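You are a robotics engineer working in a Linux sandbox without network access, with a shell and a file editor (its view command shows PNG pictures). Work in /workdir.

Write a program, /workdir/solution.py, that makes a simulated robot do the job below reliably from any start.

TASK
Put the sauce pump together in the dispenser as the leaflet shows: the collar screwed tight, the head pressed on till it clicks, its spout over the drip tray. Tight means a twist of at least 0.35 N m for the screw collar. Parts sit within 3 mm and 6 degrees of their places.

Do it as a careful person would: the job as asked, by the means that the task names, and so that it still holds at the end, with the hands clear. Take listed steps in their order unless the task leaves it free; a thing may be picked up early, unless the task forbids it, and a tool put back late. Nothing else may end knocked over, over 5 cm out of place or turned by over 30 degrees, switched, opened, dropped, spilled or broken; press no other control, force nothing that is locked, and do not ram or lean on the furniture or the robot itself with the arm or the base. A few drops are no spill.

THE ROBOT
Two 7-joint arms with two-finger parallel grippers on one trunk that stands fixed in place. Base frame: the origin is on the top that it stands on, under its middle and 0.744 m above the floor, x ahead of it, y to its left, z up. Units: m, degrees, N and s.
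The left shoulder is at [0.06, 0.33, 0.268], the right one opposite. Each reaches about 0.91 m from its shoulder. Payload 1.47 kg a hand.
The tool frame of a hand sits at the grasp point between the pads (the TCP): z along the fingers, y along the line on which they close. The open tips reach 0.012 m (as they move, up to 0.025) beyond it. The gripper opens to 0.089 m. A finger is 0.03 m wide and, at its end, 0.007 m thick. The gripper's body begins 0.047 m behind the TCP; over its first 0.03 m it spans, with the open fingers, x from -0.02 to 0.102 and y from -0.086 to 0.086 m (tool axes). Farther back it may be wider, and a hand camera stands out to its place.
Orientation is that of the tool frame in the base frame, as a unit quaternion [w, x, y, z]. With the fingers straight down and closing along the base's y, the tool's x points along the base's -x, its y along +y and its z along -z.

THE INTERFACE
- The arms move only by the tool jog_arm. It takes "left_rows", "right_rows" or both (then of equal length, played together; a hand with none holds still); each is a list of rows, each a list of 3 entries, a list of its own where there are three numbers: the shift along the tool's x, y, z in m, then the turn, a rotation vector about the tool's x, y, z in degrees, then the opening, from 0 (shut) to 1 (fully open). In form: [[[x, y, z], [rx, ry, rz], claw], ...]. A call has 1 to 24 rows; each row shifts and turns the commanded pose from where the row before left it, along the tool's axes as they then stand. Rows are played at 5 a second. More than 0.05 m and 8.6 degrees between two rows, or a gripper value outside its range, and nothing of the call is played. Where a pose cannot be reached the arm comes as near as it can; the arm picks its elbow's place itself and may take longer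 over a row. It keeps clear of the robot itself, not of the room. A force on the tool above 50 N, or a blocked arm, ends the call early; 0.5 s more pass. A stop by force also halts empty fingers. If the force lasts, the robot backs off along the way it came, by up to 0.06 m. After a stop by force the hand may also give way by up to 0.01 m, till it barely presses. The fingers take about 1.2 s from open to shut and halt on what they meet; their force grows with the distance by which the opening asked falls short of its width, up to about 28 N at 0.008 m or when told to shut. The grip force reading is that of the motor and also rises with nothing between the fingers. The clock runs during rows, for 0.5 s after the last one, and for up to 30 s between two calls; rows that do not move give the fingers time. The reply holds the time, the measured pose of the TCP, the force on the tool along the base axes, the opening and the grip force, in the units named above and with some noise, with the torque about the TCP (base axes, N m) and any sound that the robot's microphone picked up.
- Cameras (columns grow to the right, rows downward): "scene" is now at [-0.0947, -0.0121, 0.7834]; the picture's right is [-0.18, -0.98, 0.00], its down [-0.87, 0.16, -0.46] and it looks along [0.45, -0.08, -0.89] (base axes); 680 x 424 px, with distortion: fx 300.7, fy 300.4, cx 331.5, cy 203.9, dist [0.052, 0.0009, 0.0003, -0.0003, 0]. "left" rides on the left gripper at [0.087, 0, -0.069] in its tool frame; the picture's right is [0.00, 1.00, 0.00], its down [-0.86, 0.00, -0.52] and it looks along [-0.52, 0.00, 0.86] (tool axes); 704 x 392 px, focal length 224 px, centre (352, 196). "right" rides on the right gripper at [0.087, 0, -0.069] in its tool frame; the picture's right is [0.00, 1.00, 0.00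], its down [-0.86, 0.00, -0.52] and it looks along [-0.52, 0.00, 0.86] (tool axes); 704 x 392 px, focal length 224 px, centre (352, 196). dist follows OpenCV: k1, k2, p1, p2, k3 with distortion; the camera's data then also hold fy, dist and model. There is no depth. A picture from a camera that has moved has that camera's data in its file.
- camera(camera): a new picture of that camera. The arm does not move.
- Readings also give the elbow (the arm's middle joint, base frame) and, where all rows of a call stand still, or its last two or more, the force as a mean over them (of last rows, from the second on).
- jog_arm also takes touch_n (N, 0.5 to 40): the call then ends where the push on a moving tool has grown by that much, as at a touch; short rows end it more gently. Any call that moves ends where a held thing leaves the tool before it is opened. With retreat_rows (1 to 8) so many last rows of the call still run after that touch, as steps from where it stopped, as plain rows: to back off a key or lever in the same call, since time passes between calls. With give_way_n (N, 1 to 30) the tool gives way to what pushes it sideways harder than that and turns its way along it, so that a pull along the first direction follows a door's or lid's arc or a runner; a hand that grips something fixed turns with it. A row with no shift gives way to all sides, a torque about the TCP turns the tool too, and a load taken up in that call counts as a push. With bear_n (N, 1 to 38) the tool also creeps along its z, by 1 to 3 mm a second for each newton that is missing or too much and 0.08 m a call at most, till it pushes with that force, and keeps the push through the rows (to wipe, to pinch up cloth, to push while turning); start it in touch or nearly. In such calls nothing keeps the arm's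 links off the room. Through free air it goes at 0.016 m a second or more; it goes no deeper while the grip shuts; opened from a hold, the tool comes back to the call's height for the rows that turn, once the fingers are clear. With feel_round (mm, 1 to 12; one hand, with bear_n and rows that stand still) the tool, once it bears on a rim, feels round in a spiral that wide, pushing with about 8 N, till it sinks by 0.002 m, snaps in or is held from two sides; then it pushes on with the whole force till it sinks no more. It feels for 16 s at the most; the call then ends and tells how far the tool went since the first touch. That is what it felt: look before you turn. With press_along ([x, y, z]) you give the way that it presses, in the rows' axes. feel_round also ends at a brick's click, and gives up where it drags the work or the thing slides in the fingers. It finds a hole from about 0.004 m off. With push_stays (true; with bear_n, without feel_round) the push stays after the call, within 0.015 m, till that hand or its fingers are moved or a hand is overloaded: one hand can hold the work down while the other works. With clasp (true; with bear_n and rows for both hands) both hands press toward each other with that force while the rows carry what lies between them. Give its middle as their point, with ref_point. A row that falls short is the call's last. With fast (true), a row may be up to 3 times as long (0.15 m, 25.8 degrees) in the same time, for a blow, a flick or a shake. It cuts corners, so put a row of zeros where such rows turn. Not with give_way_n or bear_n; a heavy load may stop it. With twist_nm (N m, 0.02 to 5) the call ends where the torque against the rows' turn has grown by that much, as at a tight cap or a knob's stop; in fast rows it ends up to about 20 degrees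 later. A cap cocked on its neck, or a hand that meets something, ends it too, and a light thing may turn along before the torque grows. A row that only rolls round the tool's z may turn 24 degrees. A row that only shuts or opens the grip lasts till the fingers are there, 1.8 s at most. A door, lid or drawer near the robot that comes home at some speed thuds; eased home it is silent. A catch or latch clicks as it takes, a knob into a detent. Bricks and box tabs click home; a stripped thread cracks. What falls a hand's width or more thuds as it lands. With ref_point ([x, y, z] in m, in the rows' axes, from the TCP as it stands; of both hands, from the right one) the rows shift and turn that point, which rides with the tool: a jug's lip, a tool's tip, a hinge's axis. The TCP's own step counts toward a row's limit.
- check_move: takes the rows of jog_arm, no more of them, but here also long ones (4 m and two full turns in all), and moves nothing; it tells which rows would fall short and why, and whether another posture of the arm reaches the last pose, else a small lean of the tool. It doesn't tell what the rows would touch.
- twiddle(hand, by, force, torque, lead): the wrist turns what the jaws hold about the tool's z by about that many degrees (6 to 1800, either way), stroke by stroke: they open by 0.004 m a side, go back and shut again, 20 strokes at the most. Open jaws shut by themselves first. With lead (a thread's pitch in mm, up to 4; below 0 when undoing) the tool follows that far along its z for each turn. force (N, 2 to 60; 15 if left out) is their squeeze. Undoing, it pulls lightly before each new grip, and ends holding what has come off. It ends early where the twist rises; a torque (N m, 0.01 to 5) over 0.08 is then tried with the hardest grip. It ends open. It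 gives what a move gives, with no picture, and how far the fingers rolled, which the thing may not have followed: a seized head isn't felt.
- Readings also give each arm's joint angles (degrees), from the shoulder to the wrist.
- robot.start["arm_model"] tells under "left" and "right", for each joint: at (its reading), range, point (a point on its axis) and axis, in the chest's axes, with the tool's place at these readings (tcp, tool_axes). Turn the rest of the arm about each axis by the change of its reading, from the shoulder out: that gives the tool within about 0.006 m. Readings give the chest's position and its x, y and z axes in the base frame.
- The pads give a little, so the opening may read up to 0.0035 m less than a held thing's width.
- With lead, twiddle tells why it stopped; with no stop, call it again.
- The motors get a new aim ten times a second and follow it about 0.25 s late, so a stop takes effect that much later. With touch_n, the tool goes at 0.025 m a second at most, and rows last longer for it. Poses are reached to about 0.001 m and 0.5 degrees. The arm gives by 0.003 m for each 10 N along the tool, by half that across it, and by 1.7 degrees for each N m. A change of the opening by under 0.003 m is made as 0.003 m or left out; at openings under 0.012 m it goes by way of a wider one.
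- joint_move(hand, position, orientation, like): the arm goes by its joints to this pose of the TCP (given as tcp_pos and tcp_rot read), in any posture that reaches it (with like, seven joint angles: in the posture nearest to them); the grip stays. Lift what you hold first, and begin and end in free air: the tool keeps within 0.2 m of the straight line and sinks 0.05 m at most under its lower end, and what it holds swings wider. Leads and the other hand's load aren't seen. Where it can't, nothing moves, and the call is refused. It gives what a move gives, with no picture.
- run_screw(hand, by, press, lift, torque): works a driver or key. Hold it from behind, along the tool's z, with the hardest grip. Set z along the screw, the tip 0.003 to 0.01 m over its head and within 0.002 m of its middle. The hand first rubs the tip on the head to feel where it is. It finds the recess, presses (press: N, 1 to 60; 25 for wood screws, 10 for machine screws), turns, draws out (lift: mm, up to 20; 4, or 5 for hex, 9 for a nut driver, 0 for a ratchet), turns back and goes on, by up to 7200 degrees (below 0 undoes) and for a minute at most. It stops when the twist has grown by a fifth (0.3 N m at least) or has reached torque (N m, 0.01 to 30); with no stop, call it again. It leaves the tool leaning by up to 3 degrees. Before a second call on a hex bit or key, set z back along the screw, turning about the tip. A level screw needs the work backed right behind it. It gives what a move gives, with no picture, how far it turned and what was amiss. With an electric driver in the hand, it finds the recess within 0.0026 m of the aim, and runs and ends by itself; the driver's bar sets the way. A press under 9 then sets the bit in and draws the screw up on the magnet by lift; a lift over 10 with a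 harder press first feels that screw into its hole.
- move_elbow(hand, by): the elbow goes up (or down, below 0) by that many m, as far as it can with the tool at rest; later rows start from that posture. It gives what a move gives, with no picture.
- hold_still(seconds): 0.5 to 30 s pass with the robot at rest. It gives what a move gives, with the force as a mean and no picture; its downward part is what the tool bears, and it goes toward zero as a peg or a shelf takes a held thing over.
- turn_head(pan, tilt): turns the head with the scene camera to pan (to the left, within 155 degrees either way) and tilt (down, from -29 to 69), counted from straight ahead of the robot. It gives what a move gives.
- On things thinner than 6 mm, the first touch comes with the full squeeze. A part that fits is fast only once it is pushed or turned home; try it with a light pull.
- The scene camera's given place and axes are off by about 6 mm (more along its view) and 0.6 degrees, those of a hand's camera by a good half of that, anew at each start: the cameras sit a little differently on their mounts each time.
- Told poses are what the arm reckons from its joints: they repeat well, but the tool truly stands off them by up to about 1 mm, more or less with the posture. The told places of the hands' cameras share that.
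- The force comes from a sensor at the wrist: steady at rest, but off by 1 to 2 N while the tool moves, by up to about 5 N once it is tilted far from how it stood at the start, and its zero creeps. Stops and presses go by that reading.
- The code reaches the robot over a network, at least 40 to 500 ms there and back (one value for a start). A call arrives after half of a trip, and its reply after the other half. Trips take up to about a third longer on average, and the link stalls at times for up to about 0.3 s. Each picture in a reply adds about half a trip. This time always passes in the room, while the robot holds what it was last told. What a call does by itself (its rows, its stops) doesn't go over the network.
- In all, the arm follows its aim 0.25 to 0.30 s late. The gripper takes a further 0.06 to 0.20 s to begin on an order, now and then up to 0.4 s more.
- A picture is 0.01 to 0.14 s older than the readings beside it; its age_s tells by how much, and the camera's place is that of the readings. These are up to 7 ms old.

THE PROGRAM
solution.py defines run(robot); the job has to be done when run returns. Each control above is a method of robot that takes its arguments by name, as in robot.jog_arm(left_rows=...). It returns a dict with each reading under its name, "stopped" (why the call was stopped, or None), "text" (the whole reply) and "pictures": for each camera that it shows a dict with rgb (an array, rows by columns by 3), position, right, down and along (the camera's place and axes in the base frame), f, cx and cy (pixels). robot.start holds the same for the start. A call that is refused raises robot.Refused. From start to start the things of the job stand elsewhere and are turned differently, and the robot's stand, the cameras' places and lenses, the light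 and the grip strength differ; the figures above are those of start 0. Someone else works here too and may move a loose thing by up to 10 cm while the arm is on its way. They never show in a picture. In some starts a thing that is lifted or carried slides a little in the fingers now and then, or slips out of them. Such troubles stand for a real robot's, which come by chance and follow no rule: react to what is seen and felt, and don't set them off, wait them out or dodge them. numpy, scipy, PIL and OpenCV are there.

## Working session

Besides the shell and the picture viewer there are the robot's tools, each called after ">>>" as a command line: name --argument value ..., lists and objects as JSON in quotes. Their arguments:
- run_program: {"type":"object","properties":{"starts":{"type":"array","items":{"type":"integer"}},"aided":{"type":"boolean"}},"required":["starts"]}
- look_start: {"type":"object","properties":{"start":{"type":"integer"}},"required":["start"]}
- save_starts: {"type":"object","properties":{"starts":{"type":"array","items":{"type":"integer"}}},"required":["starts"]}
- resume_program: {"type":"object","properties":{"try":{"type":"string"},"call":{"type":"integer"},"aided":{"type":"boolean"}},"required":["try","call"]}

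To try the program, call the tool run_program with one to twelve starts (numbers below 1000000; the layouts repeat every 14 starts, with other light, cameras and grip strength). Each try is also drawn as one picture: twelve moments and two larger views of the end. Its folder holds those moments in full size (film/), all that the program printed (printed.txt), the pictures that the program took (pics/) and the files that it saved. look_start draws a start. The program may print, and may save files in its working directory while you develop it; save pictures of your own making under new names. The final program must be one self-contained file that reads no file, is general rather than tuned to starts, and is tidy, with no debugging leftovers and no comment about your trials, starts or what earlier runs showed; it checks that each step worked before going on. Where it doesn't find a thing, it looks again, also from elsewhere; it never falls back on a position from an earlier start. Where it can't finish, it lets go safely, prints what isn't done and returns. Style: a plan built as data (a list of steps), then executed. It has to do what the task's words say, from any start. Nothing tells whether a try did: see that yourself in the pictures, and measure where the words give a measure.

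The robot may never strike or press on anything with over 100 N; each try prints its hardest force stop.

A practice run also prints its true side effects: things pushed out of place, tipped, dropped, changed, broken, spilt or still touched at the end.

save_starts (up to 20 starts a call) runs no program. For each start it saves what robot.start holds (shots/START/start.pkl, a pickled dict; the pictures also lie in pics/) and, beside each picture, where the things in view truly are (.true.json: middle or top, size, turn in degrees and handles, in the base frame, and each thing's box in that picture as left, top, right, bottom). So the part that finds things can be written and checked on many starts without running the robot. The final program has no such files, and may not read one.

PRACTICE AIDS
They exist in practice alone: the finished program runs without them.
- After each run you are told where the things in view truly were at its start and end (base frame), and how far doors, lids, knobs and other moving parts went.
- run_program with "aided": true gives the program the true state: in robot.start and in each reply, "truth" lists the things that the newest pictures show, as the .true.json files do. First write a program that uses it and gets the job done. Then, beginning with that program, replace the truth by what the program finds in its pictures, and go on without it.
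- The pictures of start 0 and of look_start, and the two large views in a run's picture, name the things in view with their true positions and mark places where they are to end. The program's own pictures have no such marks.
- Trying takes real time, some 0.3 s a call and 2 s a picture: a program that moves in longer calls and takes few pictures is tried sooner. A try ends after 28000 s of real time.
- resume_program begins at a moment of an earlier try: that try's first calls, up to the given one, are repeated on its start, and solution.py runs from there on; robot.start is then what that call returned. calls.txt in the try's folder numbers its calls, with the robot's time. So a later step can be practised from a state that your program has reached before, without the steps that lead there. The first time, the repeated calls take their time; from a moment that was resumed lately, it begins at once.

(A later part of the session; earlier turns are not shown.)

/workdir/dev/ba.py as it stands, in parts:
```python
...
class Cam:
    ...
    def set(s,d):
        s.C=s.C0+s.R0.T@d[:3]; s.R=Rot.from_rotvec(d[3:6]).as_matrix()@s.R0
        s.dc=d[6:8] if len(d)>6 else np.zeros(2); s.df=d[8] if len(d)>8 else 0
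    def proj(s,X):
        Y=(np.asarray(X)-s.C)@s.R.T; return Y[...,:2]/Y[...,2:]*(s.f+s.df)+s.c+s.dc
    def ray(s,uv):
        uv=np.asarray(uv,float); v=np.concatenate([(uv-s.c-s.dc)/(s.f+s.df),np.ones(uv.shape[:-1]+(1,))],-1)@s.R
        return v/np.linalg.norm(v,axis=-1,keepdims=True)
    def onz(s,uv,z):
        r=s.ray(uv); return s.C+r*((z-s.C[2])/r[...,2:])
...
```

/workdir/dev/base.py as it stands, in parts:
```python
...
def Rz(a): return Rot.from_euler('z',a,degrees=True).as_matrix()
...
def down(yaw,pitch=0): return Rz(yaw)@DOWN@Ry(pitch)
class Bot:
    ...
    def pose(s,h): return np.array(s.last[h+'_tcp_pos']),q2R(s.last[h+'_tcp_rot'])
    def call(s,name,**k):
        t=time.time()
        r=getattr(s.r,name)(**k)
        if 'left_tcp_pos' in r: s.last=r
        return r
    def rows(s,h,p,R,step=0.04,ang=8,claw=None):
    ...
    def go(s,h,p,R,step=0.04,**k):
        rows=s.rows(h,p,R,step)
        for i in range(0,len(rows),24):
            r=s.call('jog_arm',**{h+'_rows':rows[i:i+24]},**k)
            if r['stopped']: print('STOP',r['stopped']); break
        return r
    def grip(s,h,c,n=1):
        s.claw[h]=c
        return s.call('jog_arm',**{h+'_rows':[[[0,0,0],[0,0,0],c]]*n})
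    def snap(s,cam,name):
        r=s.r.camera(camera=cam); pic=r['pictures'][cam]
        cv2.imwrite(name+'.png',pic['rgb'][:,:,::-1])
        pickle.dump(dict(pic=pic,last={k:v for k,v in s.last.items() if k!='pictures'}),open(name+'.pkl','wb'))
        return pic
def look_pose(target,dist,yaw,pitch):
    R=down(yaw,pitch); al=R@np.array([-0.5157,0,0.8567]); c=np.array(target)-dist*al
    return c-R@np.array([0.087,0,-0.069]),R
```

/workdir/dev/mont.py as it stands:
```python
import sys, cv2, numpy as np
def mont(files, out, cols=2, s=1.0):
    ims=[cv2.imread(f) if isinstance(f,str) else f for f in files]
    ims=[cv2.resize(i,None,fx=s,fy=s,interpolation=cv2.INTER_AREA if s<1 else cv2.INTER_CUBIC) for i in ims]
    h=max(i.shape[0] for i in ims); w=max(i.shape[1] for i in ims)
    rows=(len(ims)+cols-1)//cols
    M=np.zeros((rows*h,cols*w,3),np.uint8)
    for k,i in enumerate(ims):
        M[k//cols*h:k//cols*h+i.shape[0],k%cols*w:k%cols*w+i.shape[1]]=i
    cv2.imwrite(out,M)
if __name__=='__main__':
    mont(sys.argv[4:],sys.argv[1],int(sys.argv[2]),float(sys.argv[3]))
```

View /workdir/v/a.png

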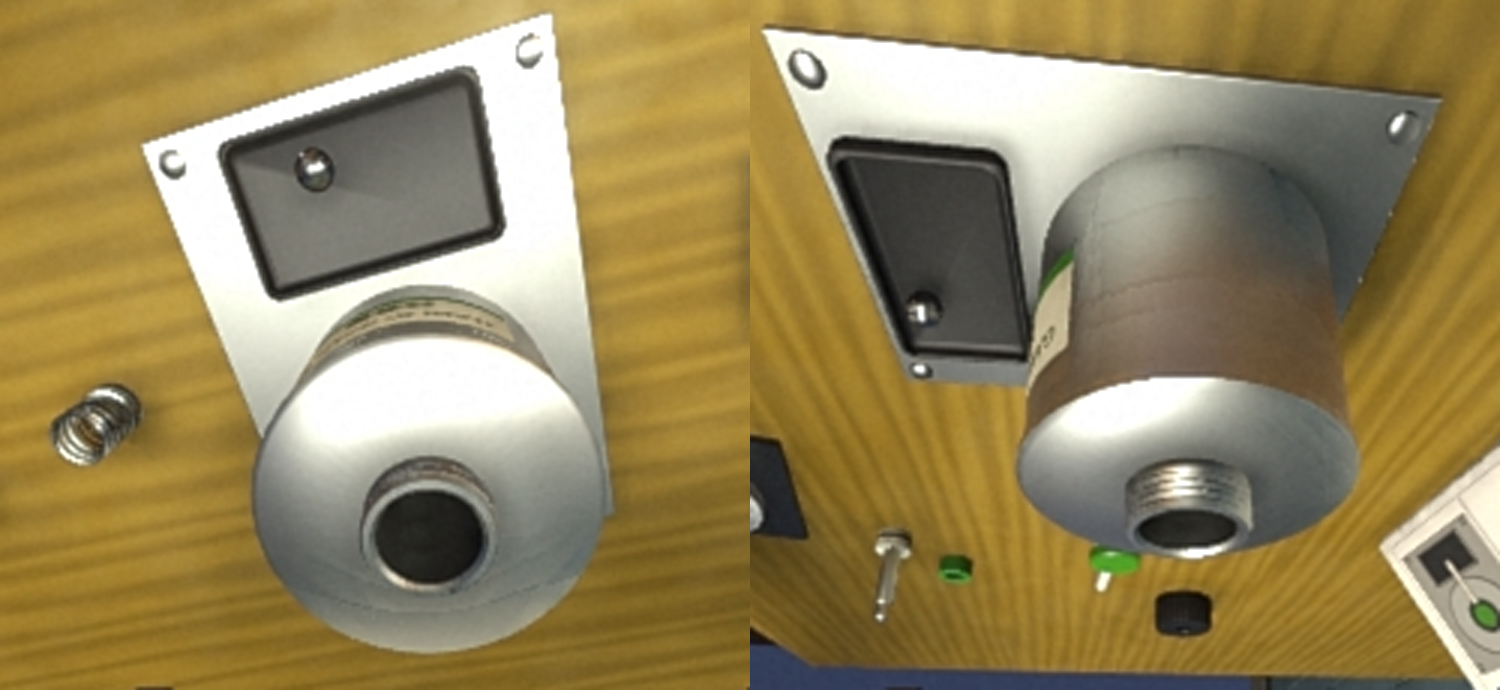

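```bash
cd /workdir; cat > dev/meas.py <<'E'
from ba import *
from scipy.ndimage import map_coordinates
def load(files,d):
    out=[]
    for f in files:
        p=pickle.load(open(f,'rb'))['pic']; c=Cam(p,d); c.c=c.c-0.5
        c.img=cv2.GaussianBlur(np.sqrt(p['rgb'].astype(np.float32)/255),(0,0),0.6); out.append(c)
    return out
def hidden(P,C,cyl):
    D=C-P; h=np.zeros(len(P),bool)
    for z0,z1,r in cyl:
        dz=np.where(abs(D[:,2])<1e-9,1e-9,D[:,2])
        ta,tb=(z0+3e-4-P[:,2])/dz,(z1-3e-4-P[:,2])/dz
        lo,hi=np.clip(np.minimum(ta,tb),0,1),np.clip(np.maximum(ta,tb),0,1)
        t=np.clip(-(P[:,:2]*D[:,:2]).sum(1)/((D[:,:2]**2).sum(1)+1e-12),lo,hi)
        h|=(hi>lo)&(np.linalg.norm(P[:,:2]+t[:,None]*D[:,:2],axis=1)<r-3e-4)
    return h
def circle(z,r,n=48):
    a=np.arange(n)*2*np.pi/n; return np.c_[r*np.cos(a),r*np.sin(a),z+0*a],np.c_[-np.sin(a),np.cos(a),0*a]
def line(a,b,n=16):
    a,b=np.array(a,float),np.array(b,float); t=np.linspace(.08,.92,n)[:,None]; return a+t*(b-a),np.tile((b-a)/np.linalg.norm(b-a),(n,1))
def sides(z0,z1,r,C,n=10):
    a=np.arctan2(C[1],C[0]); b=np.arccos(np.clip(r/np.hypot(C[0],C[1]),-1,1))
    L=[line([r*np.cos(a+s*b),r*np.sin(a+s*b),z0],[r*np.cos(a+s*b),r*np.sin(a+s*b),z1],n) for s in(1,-1)]
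    return np.vstack([l[0] for l in L]),np.vstack([l[1] for l in L])
def fit(model,x,cams,radii=(6,4,3,2,1.5,1.5),cal=None,prior=None):
    # model(x,cam)-> P,T world, visible
    x=np.array(x,float); x0=x.copy(); n=len(x)
    if cal is not None: x=np.r_[x,cal]
    def setc(x):
        if cal is not None:
            for c in cams: c.set(x[n:])
    for rad in radii:
        setc(x); M=[]
        for c in cams:
            P,T,v=model(x[:n],c); u=c.proj(P); t=c.proj(P+1e-4*T)-u; t/=np.linalg.norm(t,axis=1,keepdims=True)+1e-12; N=np.c_[-t[:,1],t[:,0]]
            v=v&(u[:,0]>5)&(u[:,0]<698)&(u[:,1]>5)&(u[:,1]<386)
            s=np.arange(-rad-1,rad+1.01,0.25); q=(u[:,None]+s[None,:,None]*N[:,None]).astype(np.float32)
            I=cv2.remap(c.img,q[...,0],q[...,1],cv2.INTER_CUBIC); g=np.linalg.norm(I[:,4:]-I[:,:-4],axis=2); s=s[2:-2]
            k=np.clip(np.argmax(g*np.exp(-.5*(s/rad)**2),1),1,len(s)-2); i=np.arange(len(k))
            for _ in range(2): k=np.clip(k+(g[i,k+1]>g[i,k])*1-(g[i,k-1]>g[i,k])*1,1,len(s)-2)
            a,b,cc=g[i,k-1],g[i,k],g[i,k+1]; ok=(b>=a)&(b>=cc)
            o=s[k]+0.25*np.clip(0.5*(a-cc)/(a-2*b+cc-1e-9),-1,1)
            M.append((u+o[:,None]*N,N,v*ok*np.clip(b/0.1,0,1)))
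        def res(x):
            setc(x); r=[(((c.proj(model(x[:n],c)[0])-q)*N).sum(1)*w) for c,(q,N,w) in zip(cams,M)]
            return np.concatenate(r+[(x[:n]-x0)*(1 if prior is None else prior)])
        x=least_squares(res,x,loss='cauchy',f_scale=max(0.3,rad/4),x_scale=1e-3,max_nfev=8).x
    e=res(x); print('med',np.median(abs(e[e!=0])))
    return x
def draw(model,x,c,box,s=3):
    im=cv2.resize(c.p['rgb'][box[1]:box[3],box[0]:box[2],::-1],None,fx=s,fy=s,interpolation=cv2.INTER_CUBIC)
    P,T,v=model(x,c)
    for u in (c.proj(P[v])+0.5-box[:2])*s-0.5: cv2.circle(im,(int(u[0]*8),int(u[1]*8)),8,(0,0,255),-1,cv2.LINE_AA,3)
    return im
E
cat > dev/m1.py <<'E'
from meas import *
from mont import mont
d=np.r_[-0.0073,0,-0.001,np.radians([-0.05,-0.3,-0.1])]
cams=load(sorted(glob.glob('runs/005_start0/d??.pkl')),d)
c=cams[0]; px=lambda a,b:np.array([210+a/3-.5,10+b/3-.5])
K=c.onz([px(143,146),px(551,15),px(612,513)],-0.001); print(K,np.linalg.norm(K[0]-K[1]),np.linalg.norm(K[2]-K[1]))
def tri(*o):
    A=sum(np.eye(3)-np.outer(c.ray(u),c.ray(u)) for c,u in o); b=sum((np.eye(3)-np.outer(c.ray(u),c.ray(u)))@c.C for c,u in o); return np.linalg.solve(A,b)
N=tri((c,px(429,534)),(cams[8],px(1189-750,526))); L=tri((c,px(429,493)),(cams[8],px(1188-750,464))); print(N,L)
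ax=(K[1]-K[2]); yaw=np.arctan2(ax[1],ax[0]); R=Rz(np.degrees(yaw)); print(np.degrees(yaw),(K-N)@R)
print((c.onz([px(216,145),px(475,62),px(508,232),px(270,303)],0.004)-N)@R, (c.onz([px(172,163),px(529,50)],0.001)-N)@R)
names='x y z yaw xf xb w zn rn ro zl rl rb t0 t1 tw tz'.split()
def model(x,c):
    X,Y,Z,yaw,xf,xb,w,zn,rn,ro,zl,rl,rb,t0,t1,tw,tz=x; R=Rz(np.degrees(yaw)); o=np.array([X,Y,Z]); C=R.T@(c.C-o)
    E=[line([xf,-w,0],[xf,w,0]),line([xb,-w,0],[xb,w,0]),line([xf,w,0],[xb,w,0]),line([xf,-w,0],[xb,-w,0]),circle(zn,rn),circle(zn,ro),circle(zl,rl,96),sides(0,zl-0.005,rb,C),circle(0,rb),
      line([t0,-tw,tz],[t0,tw,tz]),line([t1,-tw,tz],[t1,tw,tz]),line([t0,tw,tz],[t1,tw,tz]),line([t0,-tw,tz],[t1,-tw,tz])]
    P=np.vstack([e[0] for e in E]);T=np.vstack([e[1] for e in E])
    return P@R.T+o,T@R.T,~hidden(P,C,[(0,zl,rb),(zl-0.003,zl,rl),(zl,zn,ro)])
x=[N[0],N[1],-0.001,yaw,0.13,-0.07,0.065,N[2]+0.001,0.016,0.02,L[2]+0.001,0.056,0.055,0.064,0.12,0.043,0.005]
K2=(K-N)@R; x[4]=K2[1,0]; x[5]=K2[2,0]; x[6]=abs(K2[0,1]-K2[1,1])/2
x=fit(model,x,cams,cal=d); print(dict(zip(names,np.round(x*1000,2).tolist())),x[-6:-3]*1000,np.degrees(x[-3:]))
mont([draw(model,x[:-6],cams[k],[210,10,460,240]) for k in (0,8)],'v/a.png',2,1)
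E
python3 dev/m1.py
```

```text
[[ 0.2076 -0.1818 -0.001 ]
 [ 0.1701 -0.0383 -0.001 ]
 [ 0.356   0.0091 -0.001 ]] 0.1483834043950133 0.19182507832771784
[ 0.3081 -0.079   0.1074] [ 0.307  -0.0788  0.0837]
-165.7007318905901 [[ 0.1227  0.0748 -0.1084]
 [ 0.1236 -0.0736 -0.1084]
 [-0.0682 -0.0736 -0.1084]]
[[ 0.1162  0.0479 -0.1034]
 [ 0.1171 -0.046  -0.1034]
 [ 0.0635 -0.0473 -0.1034]
 [ 0.0616  0.0486 -0.1034]] [[ 0.1152  0.0664 -0.1064]
 [ 0.116  -0.0646 -0.1064]]
med 0.21729019056663768
{'x': 308.17, 'y': -79.15, 'z': -1.79, 'yaw': -2884.98, 'xf': 125.31, 'xb': -69.55, 'w': 75.13, 'zn': 110.47, 'rn': 16.2, 'ro': 16.2, 'zl': 94.43, 'rl': 56.58, 'rb': 54.75, 't0': 62.43, 't1': 118.02, 'tw': 47.73, 'tz': 6.43} [-7.5121  0.3964 -2.3784] [-0.1838 -0.3158 -0.0607]
```

View /workdir/v/a.png

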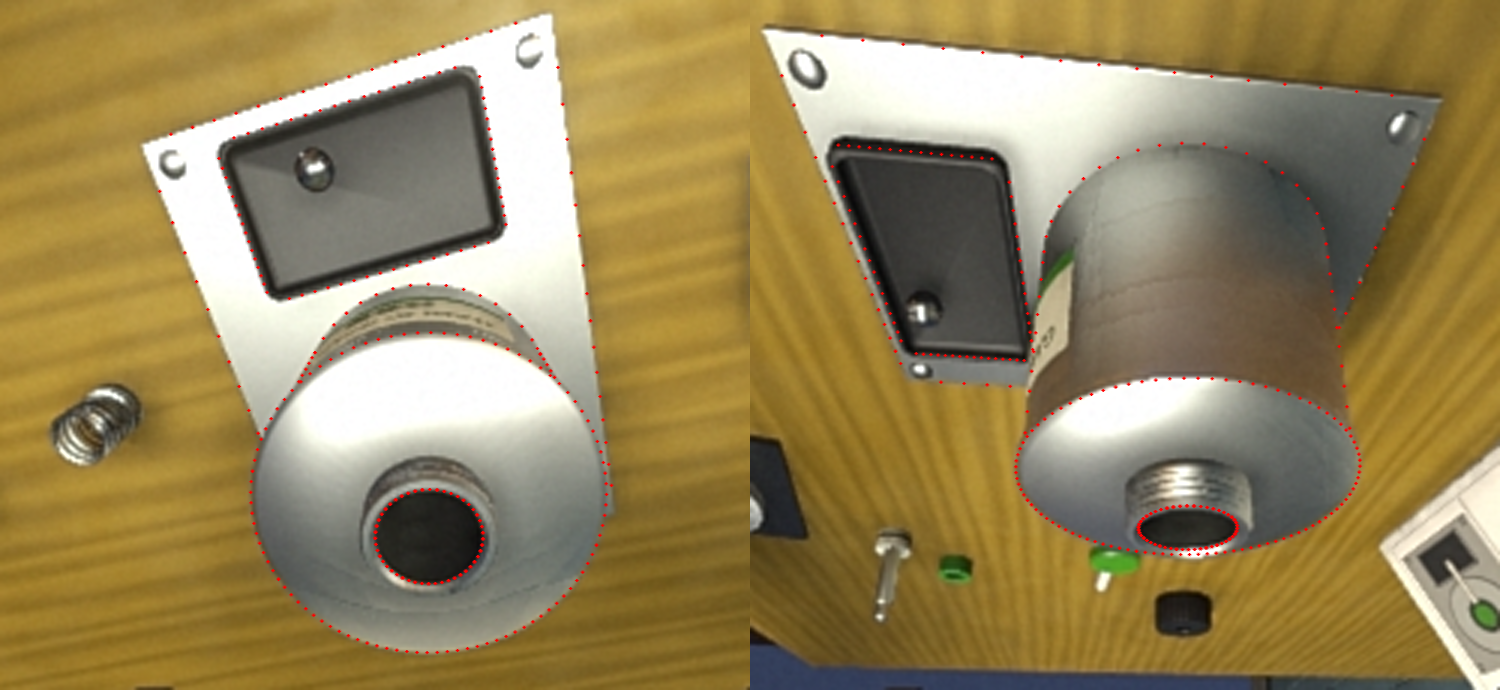

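```bash
cd /workdir; cat > dev/exp.py <<'E'
from meas import *
def dmodel(x,c):
    X,Y,Z,yaw=x[:4]; xf,xb,w,zn,rn,zl,rl,rb,t0,t1,tw,tz=0.125,-0.07,0.075,0.11,0.0162,0.0945,0.0565,0.055,0.062,0.118,0.048,0.0064
    R=Rz(np.degrees(yaw)); o=np.array([X,Y,Z]); C=R.T@(c.C-o)
    E=[line([xf,-w,0],[xf,w,0]),line([xb,-w,0],[xb,w,0]),line([xf,w,0],[xb,w,0]),line([xf,-w,0],[xb,-w,0]),circle(zn,rn),circle(zl,rl,96),sides(0,zl-0.005,rb,C),
      line([t0,-tw,tz],[t0,tw,tz]),line([t1,-tw,tz],[t1,tw,tz]),line([t0,tw,tz],[t1,tw,tz]),line([t0,-tw,tz],[t1,-tw,tz])]
    P=np.vstack([e[0] for e in E]);T=np.vstack([e[1] for e in E])
    return P@R.T+o,T@R.T,~hidden(P,C,[(0,zl,rb),(zl-0.003,zl,rl),(zl,zn,0.02)])
def tip(w): return 0.012+np.sqrt(0.055**2-(w/2-0.0087)**2)-0.042
class B(Bot):
    def say(s,h,tag,r=None):
        r=r or s.last
        print(tag,'t',r['time'],'p',r[h+'_tcp_pos'],'F',r[h+'_force'],'M',r[h+'_ft_torque'],'w',r[h+'_gripper_width'],r[h+'_grasp_force'],r['stopped'] or '',{k:v for k,v in r.items() if not any(k.startswith(a) for a in('left_','right_','chest','head pan','time','text','stopped','truth','pictures','left joints','right joints'))} or '')
    def view(s,h,c,d,yaw,pitch,name):
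        p,R=look_pose(c,d,yaw,pitch)
        t=s.r.check_move(**{h+'_rows':s.rows(h,p,R,0.1,20)})
        if 'every' not in t['text']: print(name,p,t['text']); return
        s.go(h,p,R); s.call('hold_still',seconds=0.5); s.snap(h,name)
    def true(s,name):
        r=s.r.camera(camera='scene')
        t=[t for t in r['truth'] if name in t['name']]
        if t: print('   true',t[0]['name'],t[0]['centre'],t[0]['tilt'],t[0]['yaw'],t[0]['foot_top_z']); return t[0]
E
cat > solution.py <<'E'
import sys; sys.path.insert(0,'/workdir/dev')
from exp import *
def run(robot):
    b=B(robot)
    T={t['name'].split()[-1]:np.array(t['centre']) for t in robot.start['truth']}
    c=Cam(robot.start['pictures']['scene']); D=c.onz([304,179],0.105); print(D)
    b.go('left',[0.35,0.35,0.4],down(0))
    for k,(d,yaw,pitch) in enumerate([(0.25,40,0),(0.19,40,0),(0.19,90,0),(0.19,135,0),(0.19,180,0),(0.22,135,25),(0.19,90,-25),(0.2,0,0)]):
        b.view('right',D,d,yaw,pitch,'d%02d'%k)
    for n,yaw,dz in [('plunger',90,0),('ring',20,0),('head',60,0),('collar',0,0),('spring',0,0),('barrel',100,0.02)]:
        for k,(d,pitch) in enumerate([(0.165,0),(0.19,-30)]):
            if n in('barrel','plunger') and k==0: d=0.2
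            p,R=look_pose(T[n]+[0,0,dz],d,yaw,pitch)
            b.go('right',[*b.pose('right')[0][:2],0.2],b.pose('right')[1]) if k==0 else 0
            if k==0: b.go('right',[p[0],p[1],0.2],R)
            b.view('right',T[n]+[0,0,dz],d,yaw,pitch,n+str(k))
E
```

```text
(no output)
```

>>> run_program --starts '[18]' --aided true

```text
start 18: the program ran to its end; ended at 72 s after 63 calls; force stops 0; side effects: none; picture: runs/006_start18/film.png
truly, at the start (base frame, m): pump barrel middle [0.281, -0.149, 0.046], turned 128.0 degrees; valve ball middle [0.396, 0.025, -0.001], turned 69.0 degrees; pump spring middle [0.419, -0.243, 0.013], turned -110.0 degrees; pump plunger middle [0.668, -0.075, 0.025], turned -165.0 degrees; portion ring middle [0.692, -0.199, -0.001], turned -39.0 degrees; screw collar middle [0.553, -0.333, 0.006], turned -47.0 degrees; pump head middle [0.684, -0.321, 0.007], turned 21.0 degrees; sauce pump leaflet middle [0.437, 0.159, 0.125], turned -5.0 degrees; drying stand middle [0.248, -0.063, 0.023], turned -11.0 degrees
truly, at the end (base frame, m): pump barrel middle [0.281, -0.149, 0.046], turned 128.0 degrees; valve ball middle [0.396, 0.025, -0.001], turned 69.0 degrees; pump spring middle [0.419, -0.243, 0.013], turned -110.0 degrees; pump plunger middle [0.668, -0.075, 0.025], turned -165.0 degrees; portion ring middle [0.692, -0.199, -0.001], turned -39.0 degrees; screw collar middle [0.553, -0.333, 0.006], turned -47.0 degrees; pump head middle [0.684, -0.321, 0.007], turned 21.0 degrees; drying stand middle [0.248, -0.063, 0.023], turned -11.0 degrees; sauce pump leaflet middle [0.437, 0.159, 0.125], turned -5.0 degrees
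[ 0.509  -0.0695  0.105 ]
STOP stopped in row 9 (left hand): the arm was blocked (forearm on something outside); the commanded pose is now the measured one
d02 [ 0.509  -0.0804  0.1988] right hand would fall short: row 3 (row 3: joint 7 at its end (1 is at the shoulder); short by 0.003 m and 18.0 degrees; another posture of the arm reaches the last pose)
d03 [ 0.5168 -0.0772  0.1988] right hand would fall short: row 2, 3, 4, 5 (row 2: joint 7 at its end (1 is at the shoulder); short by 0.001 m and 6.0 degrees; another posture of the arm reaches the last pose)
d04 [ 0.52   -0.0695  0.1988] right hand would fall short: row 2, 3, 4, 5, 6, 7 (row 2: joint 7 at its end (1 is at the shoulder); short by 0.001 m and 8.0 degrees; another posture of the arm reaches the last pose)
d05 [ 0.4902 -0.0507  0.2245] right hand would fall short: row 2, 3, 4, 5 (row 2: joint 7 at its end (1 is at the shoulder); short by 0.001 m and 3.0 degrees; another posture of the arm reaches the last pose)
d06 [ 0.509  -0.119   0.1853] right hand would fall short: row 2, 3 (row 2: joint 7 at its end (1 is at the shoulder); short by 0.004 m and 5.0 degrees; another posture of the arm reaches the last pose)
plunger0 [ 0.668  -0.0911  0.1273] right hand would fall short: row 1, 2 (row 1: joint 7 at its end (1 is at the shoulder); short by 0.049 m and 16.0 degrees; another posture of the arm reaches the last pose)
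plunger1 [ 0.668  -0.1314  0.1007] right hand would fall short: row 1, 2, 3 (row 1: joint 7 at its end (1 is at the shoulder); short by 0.043 m and 14.0 degrees; another posture of the arm reaches the last pose)
head0 [ 0.685  -0.3193  0.0794] right hand would fall short: row 1, 2 (row 1: joint 7 at its end (1 is at the shoulder); short by 0.066 m and 12.0 degrees; another posture of the arm reaches the last pose)
head1 [ 0.6558 -0.3698  0.0827] right hand would fall short: row 1, 2 (row 1: joint 7 at its end (1 is at the shoulder); short by 0.076 m and 12.0 degrees; another posture of the arm reaches the last pose)
barrel1 [ 0.2908 -0.2045  0.1417] right hand would fall short: row 1, 2 (row 1: joint 2, 7 at its end (1 is at the shoulder); short by 0.025 m and 16.0 degrees; another posture of the arm reaches the last pose)
```

```bash
cd /workdir; r=runs/006_start18; ls $r/film; python3 - <<'E'
import cv2,sys,glob,pickle,numpy as np
sys.path.insert(0,'/workdir/dev')
from mont import mont
r='runs/006_start18/'
f=sorted(glob.glob(r+'film/*.png'))
mont([cv2.resize(cv2.imread(f[3]),(680,424)),r+'pics/000_left.png'],'v/a.png',2,1)
mont([cv2.imread(f)[110:270,270:440] for f in sorted(glob.glob(r+'[b-z]*[01].png')) if '/d0' not in f],'v/b.png',4,2.2)
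d=pickle.load(open(r+'d00.pkl','rb'))['last']; print({k:v for k,v in d.items() if 'left' in k})
E
```

```text
00_0s.png
01_7s.png
02_13s.png
03_24s.png
04_29s.png
05_34s.png
06_40s.png
07_46s.png
08_51s.png
09_62s.png
10_68s.png
11_72s.png
{'left_tcp_pos': [0.3528, 0.3426, 0.3988], 'left_tcp_rot': [0.001, -0.001, 1.0, 0.0], 'left_force': [0.1, 0.1, 0.0], 'left_mean force': [0.08, 0.1, 0.07], 'left_ft_torque': [-0.03, 0.02, 0.0], 'left_gripper_width': 0.0889, 'left_grasp_force': 0.0, 'left_joint angles': [14.7, -34.6, -10.9, 119.0, -6.2, 94.9, -174.7], 'left_elbow': [-0.057, 0.3712, 0.5389]}
```

View /workdir/v/a.png

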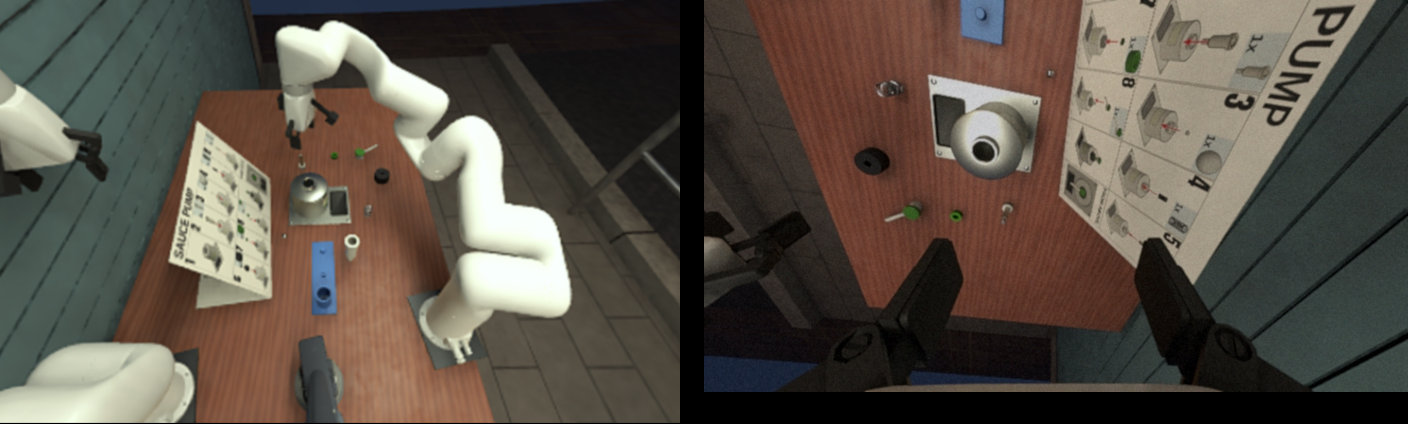

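View /workdir/v/b.png

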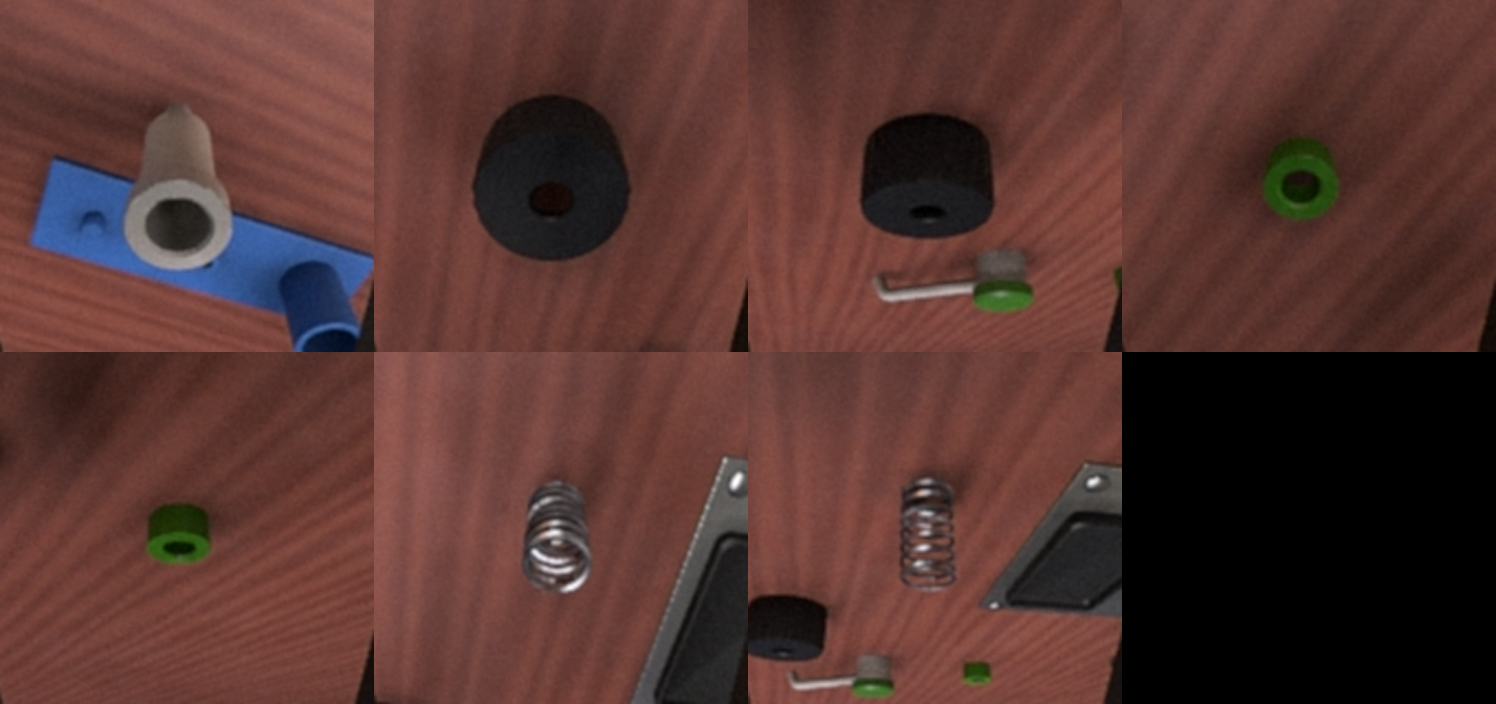

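```bash
cd /workdir; cat > solution.py <<'E'
import sys; sys.path.insert(0,'/workdir/dev')
from exp import *
def run(robot):
    b=B(robot); h='right'
    T={t['name'].split()[-1]:np.array(t['centre']) for t in robot.start['truth']}
    D=np.array([0.509,-0.0695,0.105])
    b.go('left',[0.25,0.1,0.35],down(-30))
    for k,(d,yaw,pitch) in enumerate([(0.25,0,0),(0.19,0,0),(0.19,-45,0),(0.19,-90,0),(0.19,-135,0),(0.19,-180,0),(0.22,-180,25),(0.22,-45,25),(0.19,-10,-25)]):
        b.view('right',D,d,yaw,pitch,'d%02d'%k)
    for n,yaw,dz in [('head',-60,0),('plunger',-30,0),('barrel',-30,0)]:
        for k,(d,pitch) in enumerate([(0.2,0),(0.17,-35)]):
            if n=='plunger' and k==1: yaw=-150
            if n=='barrel' and k==1: yaw=-200
            p,R=look_pose(T[n]+[0,0,dz],d,yaw,pitch)
            b.go('right',[*b.pose('right')[0][:2],0.22],b.pose('right')[1])
            b.go('right',[p[0],p[1],0.22],down(yaw+60)); b.go('right',[p[0],p[1],0.22],R)
            if n=='barrel' and k==0: continue
            b.view('right',T[n]+[0,0,dz],d,yaw,pitch,n+str(k))
    b.go('right',[*b.pose('right')[0][:2],0.25],b.pose('right')[1])
    b.go('right',[0.35,-0.15,0.25],down(-90))
E
```

```text
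(no output)
```

>>> run_program --starts '[32]' --aided true

```text
start 32: the program ran to its end; ended at 94 s after 74 calls; force stops 0; side effects: none; picture: runs/007_start32/film.png
truly, at the start (base frame, m): pump barrel middle [0.281, -0.149, 0.046], turned 128.0 degrees; valve ball middle [0.396, 0.025, -0.001], turned 69.0 degrees; pump spring middle [0.419, -0.243, 0.013], turned -110.0 degrees; pump plunger middle [0.668, -0.075, 0.025], turned -165.0 degrees; portion ring middle [0.692, -0.199, -0.001], turned -39.0 degrees; screw collar middle [0.553, -0.333, 0.006], turned -47.0 degrees; pump head middle [0.684, -0.321, 0.007], turned 21.0 degrees; sauce pump leaflet middle [0.437, 0.159, 0.125], turned -5.0 degrees; drying stand middle [0.248, -0.063, 0.023], turned -11.0 degrees
truly, at the end (base frame, m): pump barrel middle [0.281, -0.149, 0.046], turned 128.0 degrees; valve ball middle [0.396, 0.025, -0.001], turned 69.0 degrees; pump spring middle [0.419, -0.243, 0.013], turned -110.0 degrees; pump plunger middle [0.668, -0.075, 0.025], turned -165.0 degrees; portion ring middle [0.692, -0.199, -0.001], turned -39.0 degrees; screw collar middle [0.553, -0.333, 0.006], turned -47.0 degrees; pump head middle [0.684, -0.321, 0.007], turned 21.0 degrees; drying stand middle [0.248, -0.063, 0.023], turned -11.0 degrees; sauce pump leaflet middle [0.437, 0.159, 0.125], turned -5.0 degrees
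plunger1 [ 0.7065 -0.0527  0.0874] right hand would fall short: row 1, 2, 3, 4, 5 (row 1: joint 1 at its end (1 is at the shoulder); short by 0.026 m and 18.0 degrees; no clear posture reaches the last pose from here)
```

```bash
cd /workdir; cat > dev/m2.py <<'E'
from exp import *
from mont import mont
r='runs/007_start32/'
fs=sorted(glob.glob(r+'d??.pkl'))
for f in fs+sorted(glob.glob(r+'[bhp]*[01].pkl')):
    l=pickle.load(open(f,'rb'))['last']; print(f[-12:],l['right_joint angles'],l['right_elbow'])
d=ba([pickle.load(open(f,'rb'))['pic'] for f in fs])
cams=load(fs,d)
x=fit(dmodel,[0.509,-0.0695,-0.005,np.radians(-100)],cams,radii=(14,10,8,6,4,3,2,1.5),cal=d); print(x[:3],np.degrees(x[3]),x[-6:-3]*1000,np.degrees(x[-3:]))
np.save(r+'x.npy',x)
mont([draw(dmodel,x[:4],cams[1],[200,20,480,260],2)]+[cv2.resize(cv2.imread(f)[120:280,260:447],None,fx=3,fy=3,interpolation=cv2.INTER_CUBIC) for f in sorted(glob.glob(r+'[bhp]*[01].png'))],'v/a.png',3,1)
E
python3 dev/m2.py; tail -3 runs/007_start32/calls.txt
```

```text
rt32/d00.pkl [133.5, -31.3, -86.3, 109.5, -32.4, 75.2, -123.0] [0.201, -0.402, 0.5201]
rt32/d01.pkl [142.3, -35.3, -97.8, 108.7, -37.3, 70.4, -123.0] [0.2301, -0.396, 0.5031]
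rt32/d02.pkl [147.8, -28.9, -105.9, 107.6, -30.3, 67.1, -82.4] [0.217, -0.3702, 0.518]
rt32/d03.pkl [155.3, -23.7, -116.2, 106.2, -23.5, 64.7, -42.4] [0.2059, -0.345, 0.5271]
rt32/d04.pkl [158.9, -22.2, -121.3, 105.3, -20.8, 64.3, 0.0] [0.203, -0.3371, 0.529]
rt32/d05.pkl [157.9, -21.9, -121.3, 105.7, -20.8, 63.9, 44.0] [0.201, -0.339, 0.53]
rt32/d06.pkl [150.7, 15.8, -116.9, 133.1, -0.4, 33.5, 35.7] [0.033, -0.2609, 0.5559]
rt32/d07.pkl [156.1, -27.7, -128.2, 94.3, 2.2, 76.3, -109.3] [0.2271, -0.3589, 0.512]
rt32/d08.pkl [150.4, 10.9, -112.1, 135.6, -16.0, 32.8, -118.2] [0.0528, -0.27, 0.559]
/barrel1.pkl [113.1, -34.1, -92.9, 137.3, -9.7, 67.4, 53.2] [0.1741, -0.463, 0.5091]
32/head0.pkl [153.6, -41.8, -141.6, 86.6, -28.3, 61.6, -101.8] [0.2769, -0.401, 0.459]
32/head1.pkl [157.9, -42.9, -134.9, 101.6, -76.6, 64.8, -59.1] [0.284, -0.3809, 0.457]
plunger0.pkl [169.2, -56.7, -120.8, 72.6, -48.0, 75.9, -102.9] [0.3231, -0.3339, 0.4068]
1981 0.17896219967880084 [ 1.337   5.0882 -3.1487] [-0.109  -0.3036  0.0809] []
med 0.24732908137986767
[ 0.4959 -0.0733 -0.0053] -100.37561426452845 [ 1.1135  4.3364 -3.9773] [-0.1213 -0.2507  0.1067]
72 88.5 s camera
73 90.1 s jog_arm
74 93.8 s jog_arm
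```

View /workdir/v/a.png

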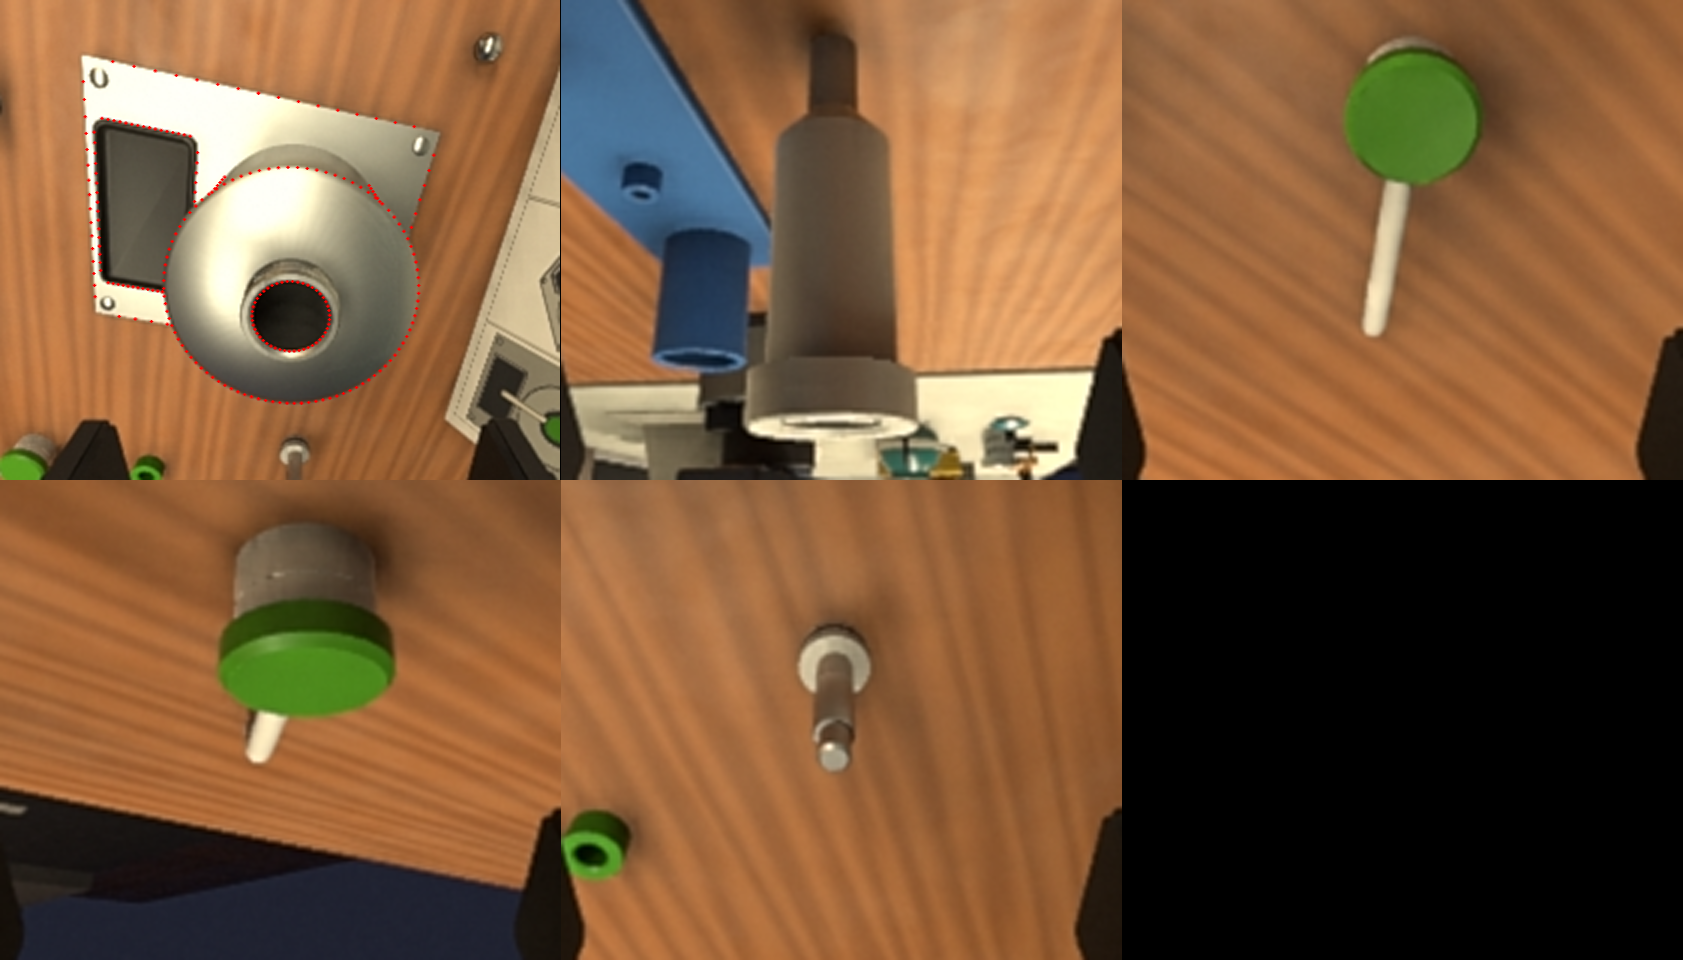

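```bash
cd /workdir; cat >> dev/exp.py <<'E'
    def pick(s,h,xy,top,w,depth,R,up=0.25,op=None):
        z=top-depth+tip(w)
        s.go(h,[*s.pose(h)[0][:2],up],s.pose(h)[1])
        s.claw[h]=op or min(1,(w+0.025)/0.089)
        s.go(h,[*xy,up],R); s.go(h,[*xy,z+0.02],R); s.go(h,[*xy,z],R,step=0.01,touch_n=5); s.say(h,'at')
        s.grip(h,0); s.say(h,'grip')
        s.go(h,[*xy,z+0.02],R,step=0.01); s.go(h,[*xy,up],R); s.say(h,'up')
        return z-top
E
cat > solution.py <<'E'
import sys; sys.path.insert(0,'/workdir/dev')
from exp import *
def run(robot):
    b=B(robot); h='right'
    D=np.array([0.4959,-0.0733]); zn=0.1047; zt=-0.008
    R=down(-90)
    o=b.pick(h,[0.281,-0.149],zt+0.107,0.039,0.011,R,0.26); b.snap(h,'h_barrel'); b.true('barrel')
    b.go(h,[*D,0.26],R); b.go(h,[*D,zn+0.107+o+0.005],R); b.snap(h,'o_barrel')
    for z in (0.085,0.07,0.04,0.018,0.008):
        b.go(h,[*D,zn+z+o],R,step=0.005,touch_n=4); b.say(h,'ins%g'%z)
        if b.last['stopped']: break
    b.true('barrel')
    b.grip(h,0.7); b.go(h,[*D,0.2],R); b.snap(h,'i_barrel'); t=b.true('barrel'); zb=t['foot_top_z'][1]
    R=down(-20)
    o=b.pick(h,[0.396,0.025],zt+0.014,0.014,0.012,R,0.2); b.snap(h,'h_ball'); b.true('ball')
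    b.go(h,[*D,0.2],R); b.go(h,[*D,zb+0.014+o+0.002],R); b.snap(h,'o_ball')
    b.grip(h,0.3); b.say(h,'rel'); b.go(h,[*D,0.2],R); b.say(h,'up'); b.snap(h,'i_ball'); b.true('ball')
    R=down(-60)
    o=b.pick(h,[0.419,-0.243],zt+0.042,0.022,0.012,R,0.2); b.snap(h,'h_spring'); b.true('spring')
    b.go(h,[*D,0.2],R); b.go(h,[*D,zb+0.042+o+0.004],R); b.snap(h,'o_spring')
    b.go(h,[*D,zb+0.014+o],R,step=0.005,touch_n=3); b.say(h,'ins'); b.true('spring')
    b.grip(h,0.4); b.say(h,'rel'); b.go(h,[*D,0.2],R); b.say(h,'up'); b.snap(h,'i_spring'); b.true('spring')
    o=b.pick(h,[0.668,-0.075],zt+0.065,0.012,0.025,R,0.22); b.snap(h,'h_plunger'); b.true('plunger')
    b.go(h,[*D,0.22],R); b.go(h,[*D,zb+0.065+o+0.004],R); b.snap(h,'o_plunger')
    b.go(h,[*D,zb+0.027+o],R,step=0.005,touch_n=3); b.say(h,'ins'); b.true('plunger')
    b.grip(h,0.4); b.say(h,'rel'); b.go(h,[*D,0.22],R); b.say(h,'up'); b.snap(h,'i_plunger'); b.true('plunger'); b.true('spring'); b.true('ball')
E
```

```text
(no output)
```

>>> resume_program --try "007_start32" --call 74 --aided true

```text
start 32: the program ran to its end; ended at 179 s after 76 calls; force stops 0; side effects: none; picture: runs/008_start32/film.png
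truly, at the start (base frame, m): pump barrel middle [0.281, -0.149, 0.046], turned 128.0 degrees; valve ball middle [0.396, 0.025, -0.001], turned 69.0 degrees; pump spring middle [0.419, -0.243, 0.013], turned -110.0 degrees; pump plunger middle [0.668, -0.075, 0.025], turned -165.0 degrees; portion ring middle [0.692, -0.199, -0.001], turned -39.0 degrees; screw collar middle [0.553, -0.333, 0.006], turned -47.0 degrees; pump head middle [0.684, -0.321, 0.007], turned 21.0 degrees; sauce pump leaflet middle [0.437, 0.159, 0.125], turned -5.0 degrees; drying stand middle [0.248, -0.063, 0.023], turned -11.0 degrees
truly, at the end (base frame, m): pump barrel middle [0.495, -0.073, 0.066], turned 143.0 degrees; valve ball middle [0.495, -0.073, 0.051], turned 72.0 degrees; pump spring middle [0.494, -0.072, 0.08], turned -105.0 degrees; pump plunger middle [0.495, -0.073, 0.146], turned -163.0 degrees; portion ring middle [0.692, -0.199, -0.001], turned -39.0 degrees; screw collar middle [0.553, -0.333, 0.006], turned -47.0 degrees; pump head middle [0.684, -0.321, 0.007], turned 21.0 degrees; sauce pump leaflet middle [0.437, 0.159, 0.125], turned -5.0 degrees; drying stand middle [0.248, -0.063, 0.023], turned -11.0 degrees
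 [0.3969, 0.0245, 0.0196] F [0.1, 0.2, -0.2] M [-0.03, 0.02, 0.0] w 0.0141 28.0  
up t 131.9 p [0.3952, 0.0243, 0.2004] F [0.0, 0.1, -0.2] M [-0.01, 0.0, 0.01] w 0.0141 27.8  
   true valve ball [0.395, 0.025, 0.18] 5 69.0 [0.173, 0.188]
rel t 136.8 p [0.4953, -0.0734, 0.1477] F [-0.1, 0.2, -0.1] M [-0.01, -0.02, 0.0] w 0.026 0.1  
up t 137.9 p [0.4963, -0.0737, 0.2005] F [0.1, -0.3, -0.3] M [0.05, 0.0, -0.01] w 0.026 0.2  
   true valve ball [0.496, -0.074, 0.051] 43 71.0 [0.039, 0.063]
at t 144.2 p [0.4192, -0.2438, 0.0469] F [-0.2, -0.1, 0.0] M [0.02, -0.03, 0.01] w 0.0471 0.1  
grip t 146.0 p [0.4193, -0.2436, 0.0471] F [-0.3, 0.0, 0.0] M [0.01, -0.02, 0.0] w 0.022 28.6  
up t 149.5 p [0.4181, -0.2426, 0.1996] F [0.1, 0.0, -0.3] M [0.01, 0.01, -0.01] w 0.022 28.2  
   true pump spring [0.417, -0.242, 0.166] 0 -110.0 [0.144, 0.187]
ins t 155.5 p [0.4958, -0.0738, 0.1462] F [-0.2, 0.2, -0.2] M [-0.03, -0.04, 0.01] w 0.022 28.0  
   true pump spring [0.495, -0.074, 0.112] 1 -110.0 [0.091, 0.133]
rel t 157.1 p [0.4958, -0.0739, 0.1464] F [-0.2, 0.2, 0.0] M [-0.02, -0.03, 0.02] w 0.0359 0.0  
up t 158.3 p [0.4953, -0.0732, 0.1999] F [0.0, 0.3, -0.3] M [-0.03, 0.0, 0.0] w 0.0359 0.1  
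   true pump spring [0.495, -0.074, 0.08] 0 -108.0 [0.059, 0.101]
at t 164.9 p [0.6683, -0.0762, 0.0562] F [-0.1, 0.1, -0.1] M [-0.01, -0.01, 0.0] w 0.0359 0.0  
grip t 166.5 p [0.6682, -0.0762, 0.056] F [0.0, 0.0, -0.1] M [-0.01, 0.0, 0.0] w 0.012 27.6  
up t 169.5 p [0.6677, -0.0751, 0.2199] F [-0.1, 0.3, -0.5] M [-0.04, -0.01, 0.01] w 0.012 27.8  
   true pump plunger [0.667, -0.074, 0.189] 1 -165.0 [0.156, 0.222]
STOP stopped in row 4 (right hand): the force on the tool changed by as much as was asked; the commanded pose now lies on the row's line, as far along as the tool got
ins t 174.7 p [0.4958, -0.073, 0.1788] F [-0.1, -0.1, -1.3] M [-0.01, -0.04, 0.0] w 0.012 28.1 stopped in row 4 (right hand): the force on the tool changed by as much as was asked; the commanded pose now lies on the row's line, as far along as the tool got 
   true pump plunger [0.495, -0.073, 0.148] 0 -164.0 [0.115, 0.181]
rel t 176.5 p [0.4959, -0.0732, 0.1801] F [0.0, 0.1, -0.2] M [-0.02, 0.0, 0.0] w 0.0355 0.0  
up t 177.6 p [0.4957, -0.0728, 0.2197] F [-0.1, 0.1, 0.3] M [0.0, 0.0, 0.0] w 0.0355 0.1  
   true pump plunger [0.495, -0.073, 0.146] 0 -163.0 [0.114, 0.179]
   true pump spring [0.494, -0.072, 0.08] 0 -105.0 [0.059, 0.101]
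   true valve ball [0.495, -0.073, 0.051] 42 72.0 [0.039, 0.062]
```

```bash
cd /workdir; r=runs/008_start32; cut -c1-150 $r/printed.txt | head -16; tail -2 $r/calls.txt; python3 - <<'E'
import cv2,sys,glob,pickle,numpy as np
sys.path.insert(0,'/workdir/dev')
from mont import mont
r='runs/008_start32/'
mont([cv2.imread(r+f'{a}_{n}.png')[130:330,270:450] for a in 'hoi' for n in ['barrel','ball','spring','plunger']],'v/b.png',4,2)
E
```

```text
at t 98.9 p [0.2807, -0.1492, 0.1109] F [0.1, 0.1, -0.1] M [0.0, 0.01, 0.01] w 0.064 0.0  
grip t 100.5 p [0.281, -0.149, 0.1113] F [0.0, -0.2, 0.3] M [0.0, 0.05, 0.0] w 0.0384 27.6  
up t 103.3 p [0.2808, -0.1494, 0.2603] F [0.1, 0.0, -0.5] M [0.0, 0.02, 0.0] w 0.0384 27.2  
   true pump barrel [0.281, -0.149, 0.195] 1 129.0 [0.141, 0.249]
ins0.085 t 110.6 p [0.4968, -0.0737, 0.2031] F [-0.2, -0.2, -0.4] M [0.04, -0.04, 0.01] w 0.0384 28.3  
ins0.07 t 112.1 p [0.4954, -0.0734, 0.1875] F [0.2, 0.0, -0.2] M [0.01, 0.04, 0.0] w 0.0384 28.0  
ins0.04 t 114.0 p [0.4961, -0.0731, 0.1575] F [0.0, 0.1, -0.3] M [0.0, 0.0, 0.01] w 0.0384 27.9  
ins0.018 t 115.7 p [0.4957, -0.0734, 0.1352] F [0.1, -0.1, -0.5] M [0.0, 0.01, 0.0] w 0.0384 28.0  
STOP stopped in row 2 (right hand): the force on the tool changed by as much as was asked; the commanded pose now lies on the row's line, as far along
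ins0.008 t 117.0 p [0.4962, -0.0735, 0.1316] F [-0.4, -0.2, 0.4] M [-0.04, 0.07, 0.01] w 0.0384 28.2 stopped in row 2 (right hand): the force on the t
   true pump barrel [0.496, -0.073, 0.066] 1 129.0 [0.012, 0.12]
   true pump barrel [0.496, -0.073, 0.066] 0 129.0 [0.012, 0.119]
at t 127.3 p [0.3964, 0.0247, 0.0185] F [-0.2, 0.1, -0.3] M [-0.01, 0.0, 0.03] w 0.0384 0.1  
grip t 129.0 p [0.3969, 0.0245, 0.0196] F [0.1, 0.2, -0.2] M [-0.03, 0.02, 0.0] w 0.0141 28.0  
up t 131.9 p [0.3952, 0.0243, 0.2004] F [0.0, 0.1, -0.2] M [-0.01, 0.0, 0.01] w 0.0141 27.8  
   true valve ball [0.395, 0.025, 0.18] 5 69.0 [0.173, 0.188]
149 178.4 s camera
150 178.6 s camera
```

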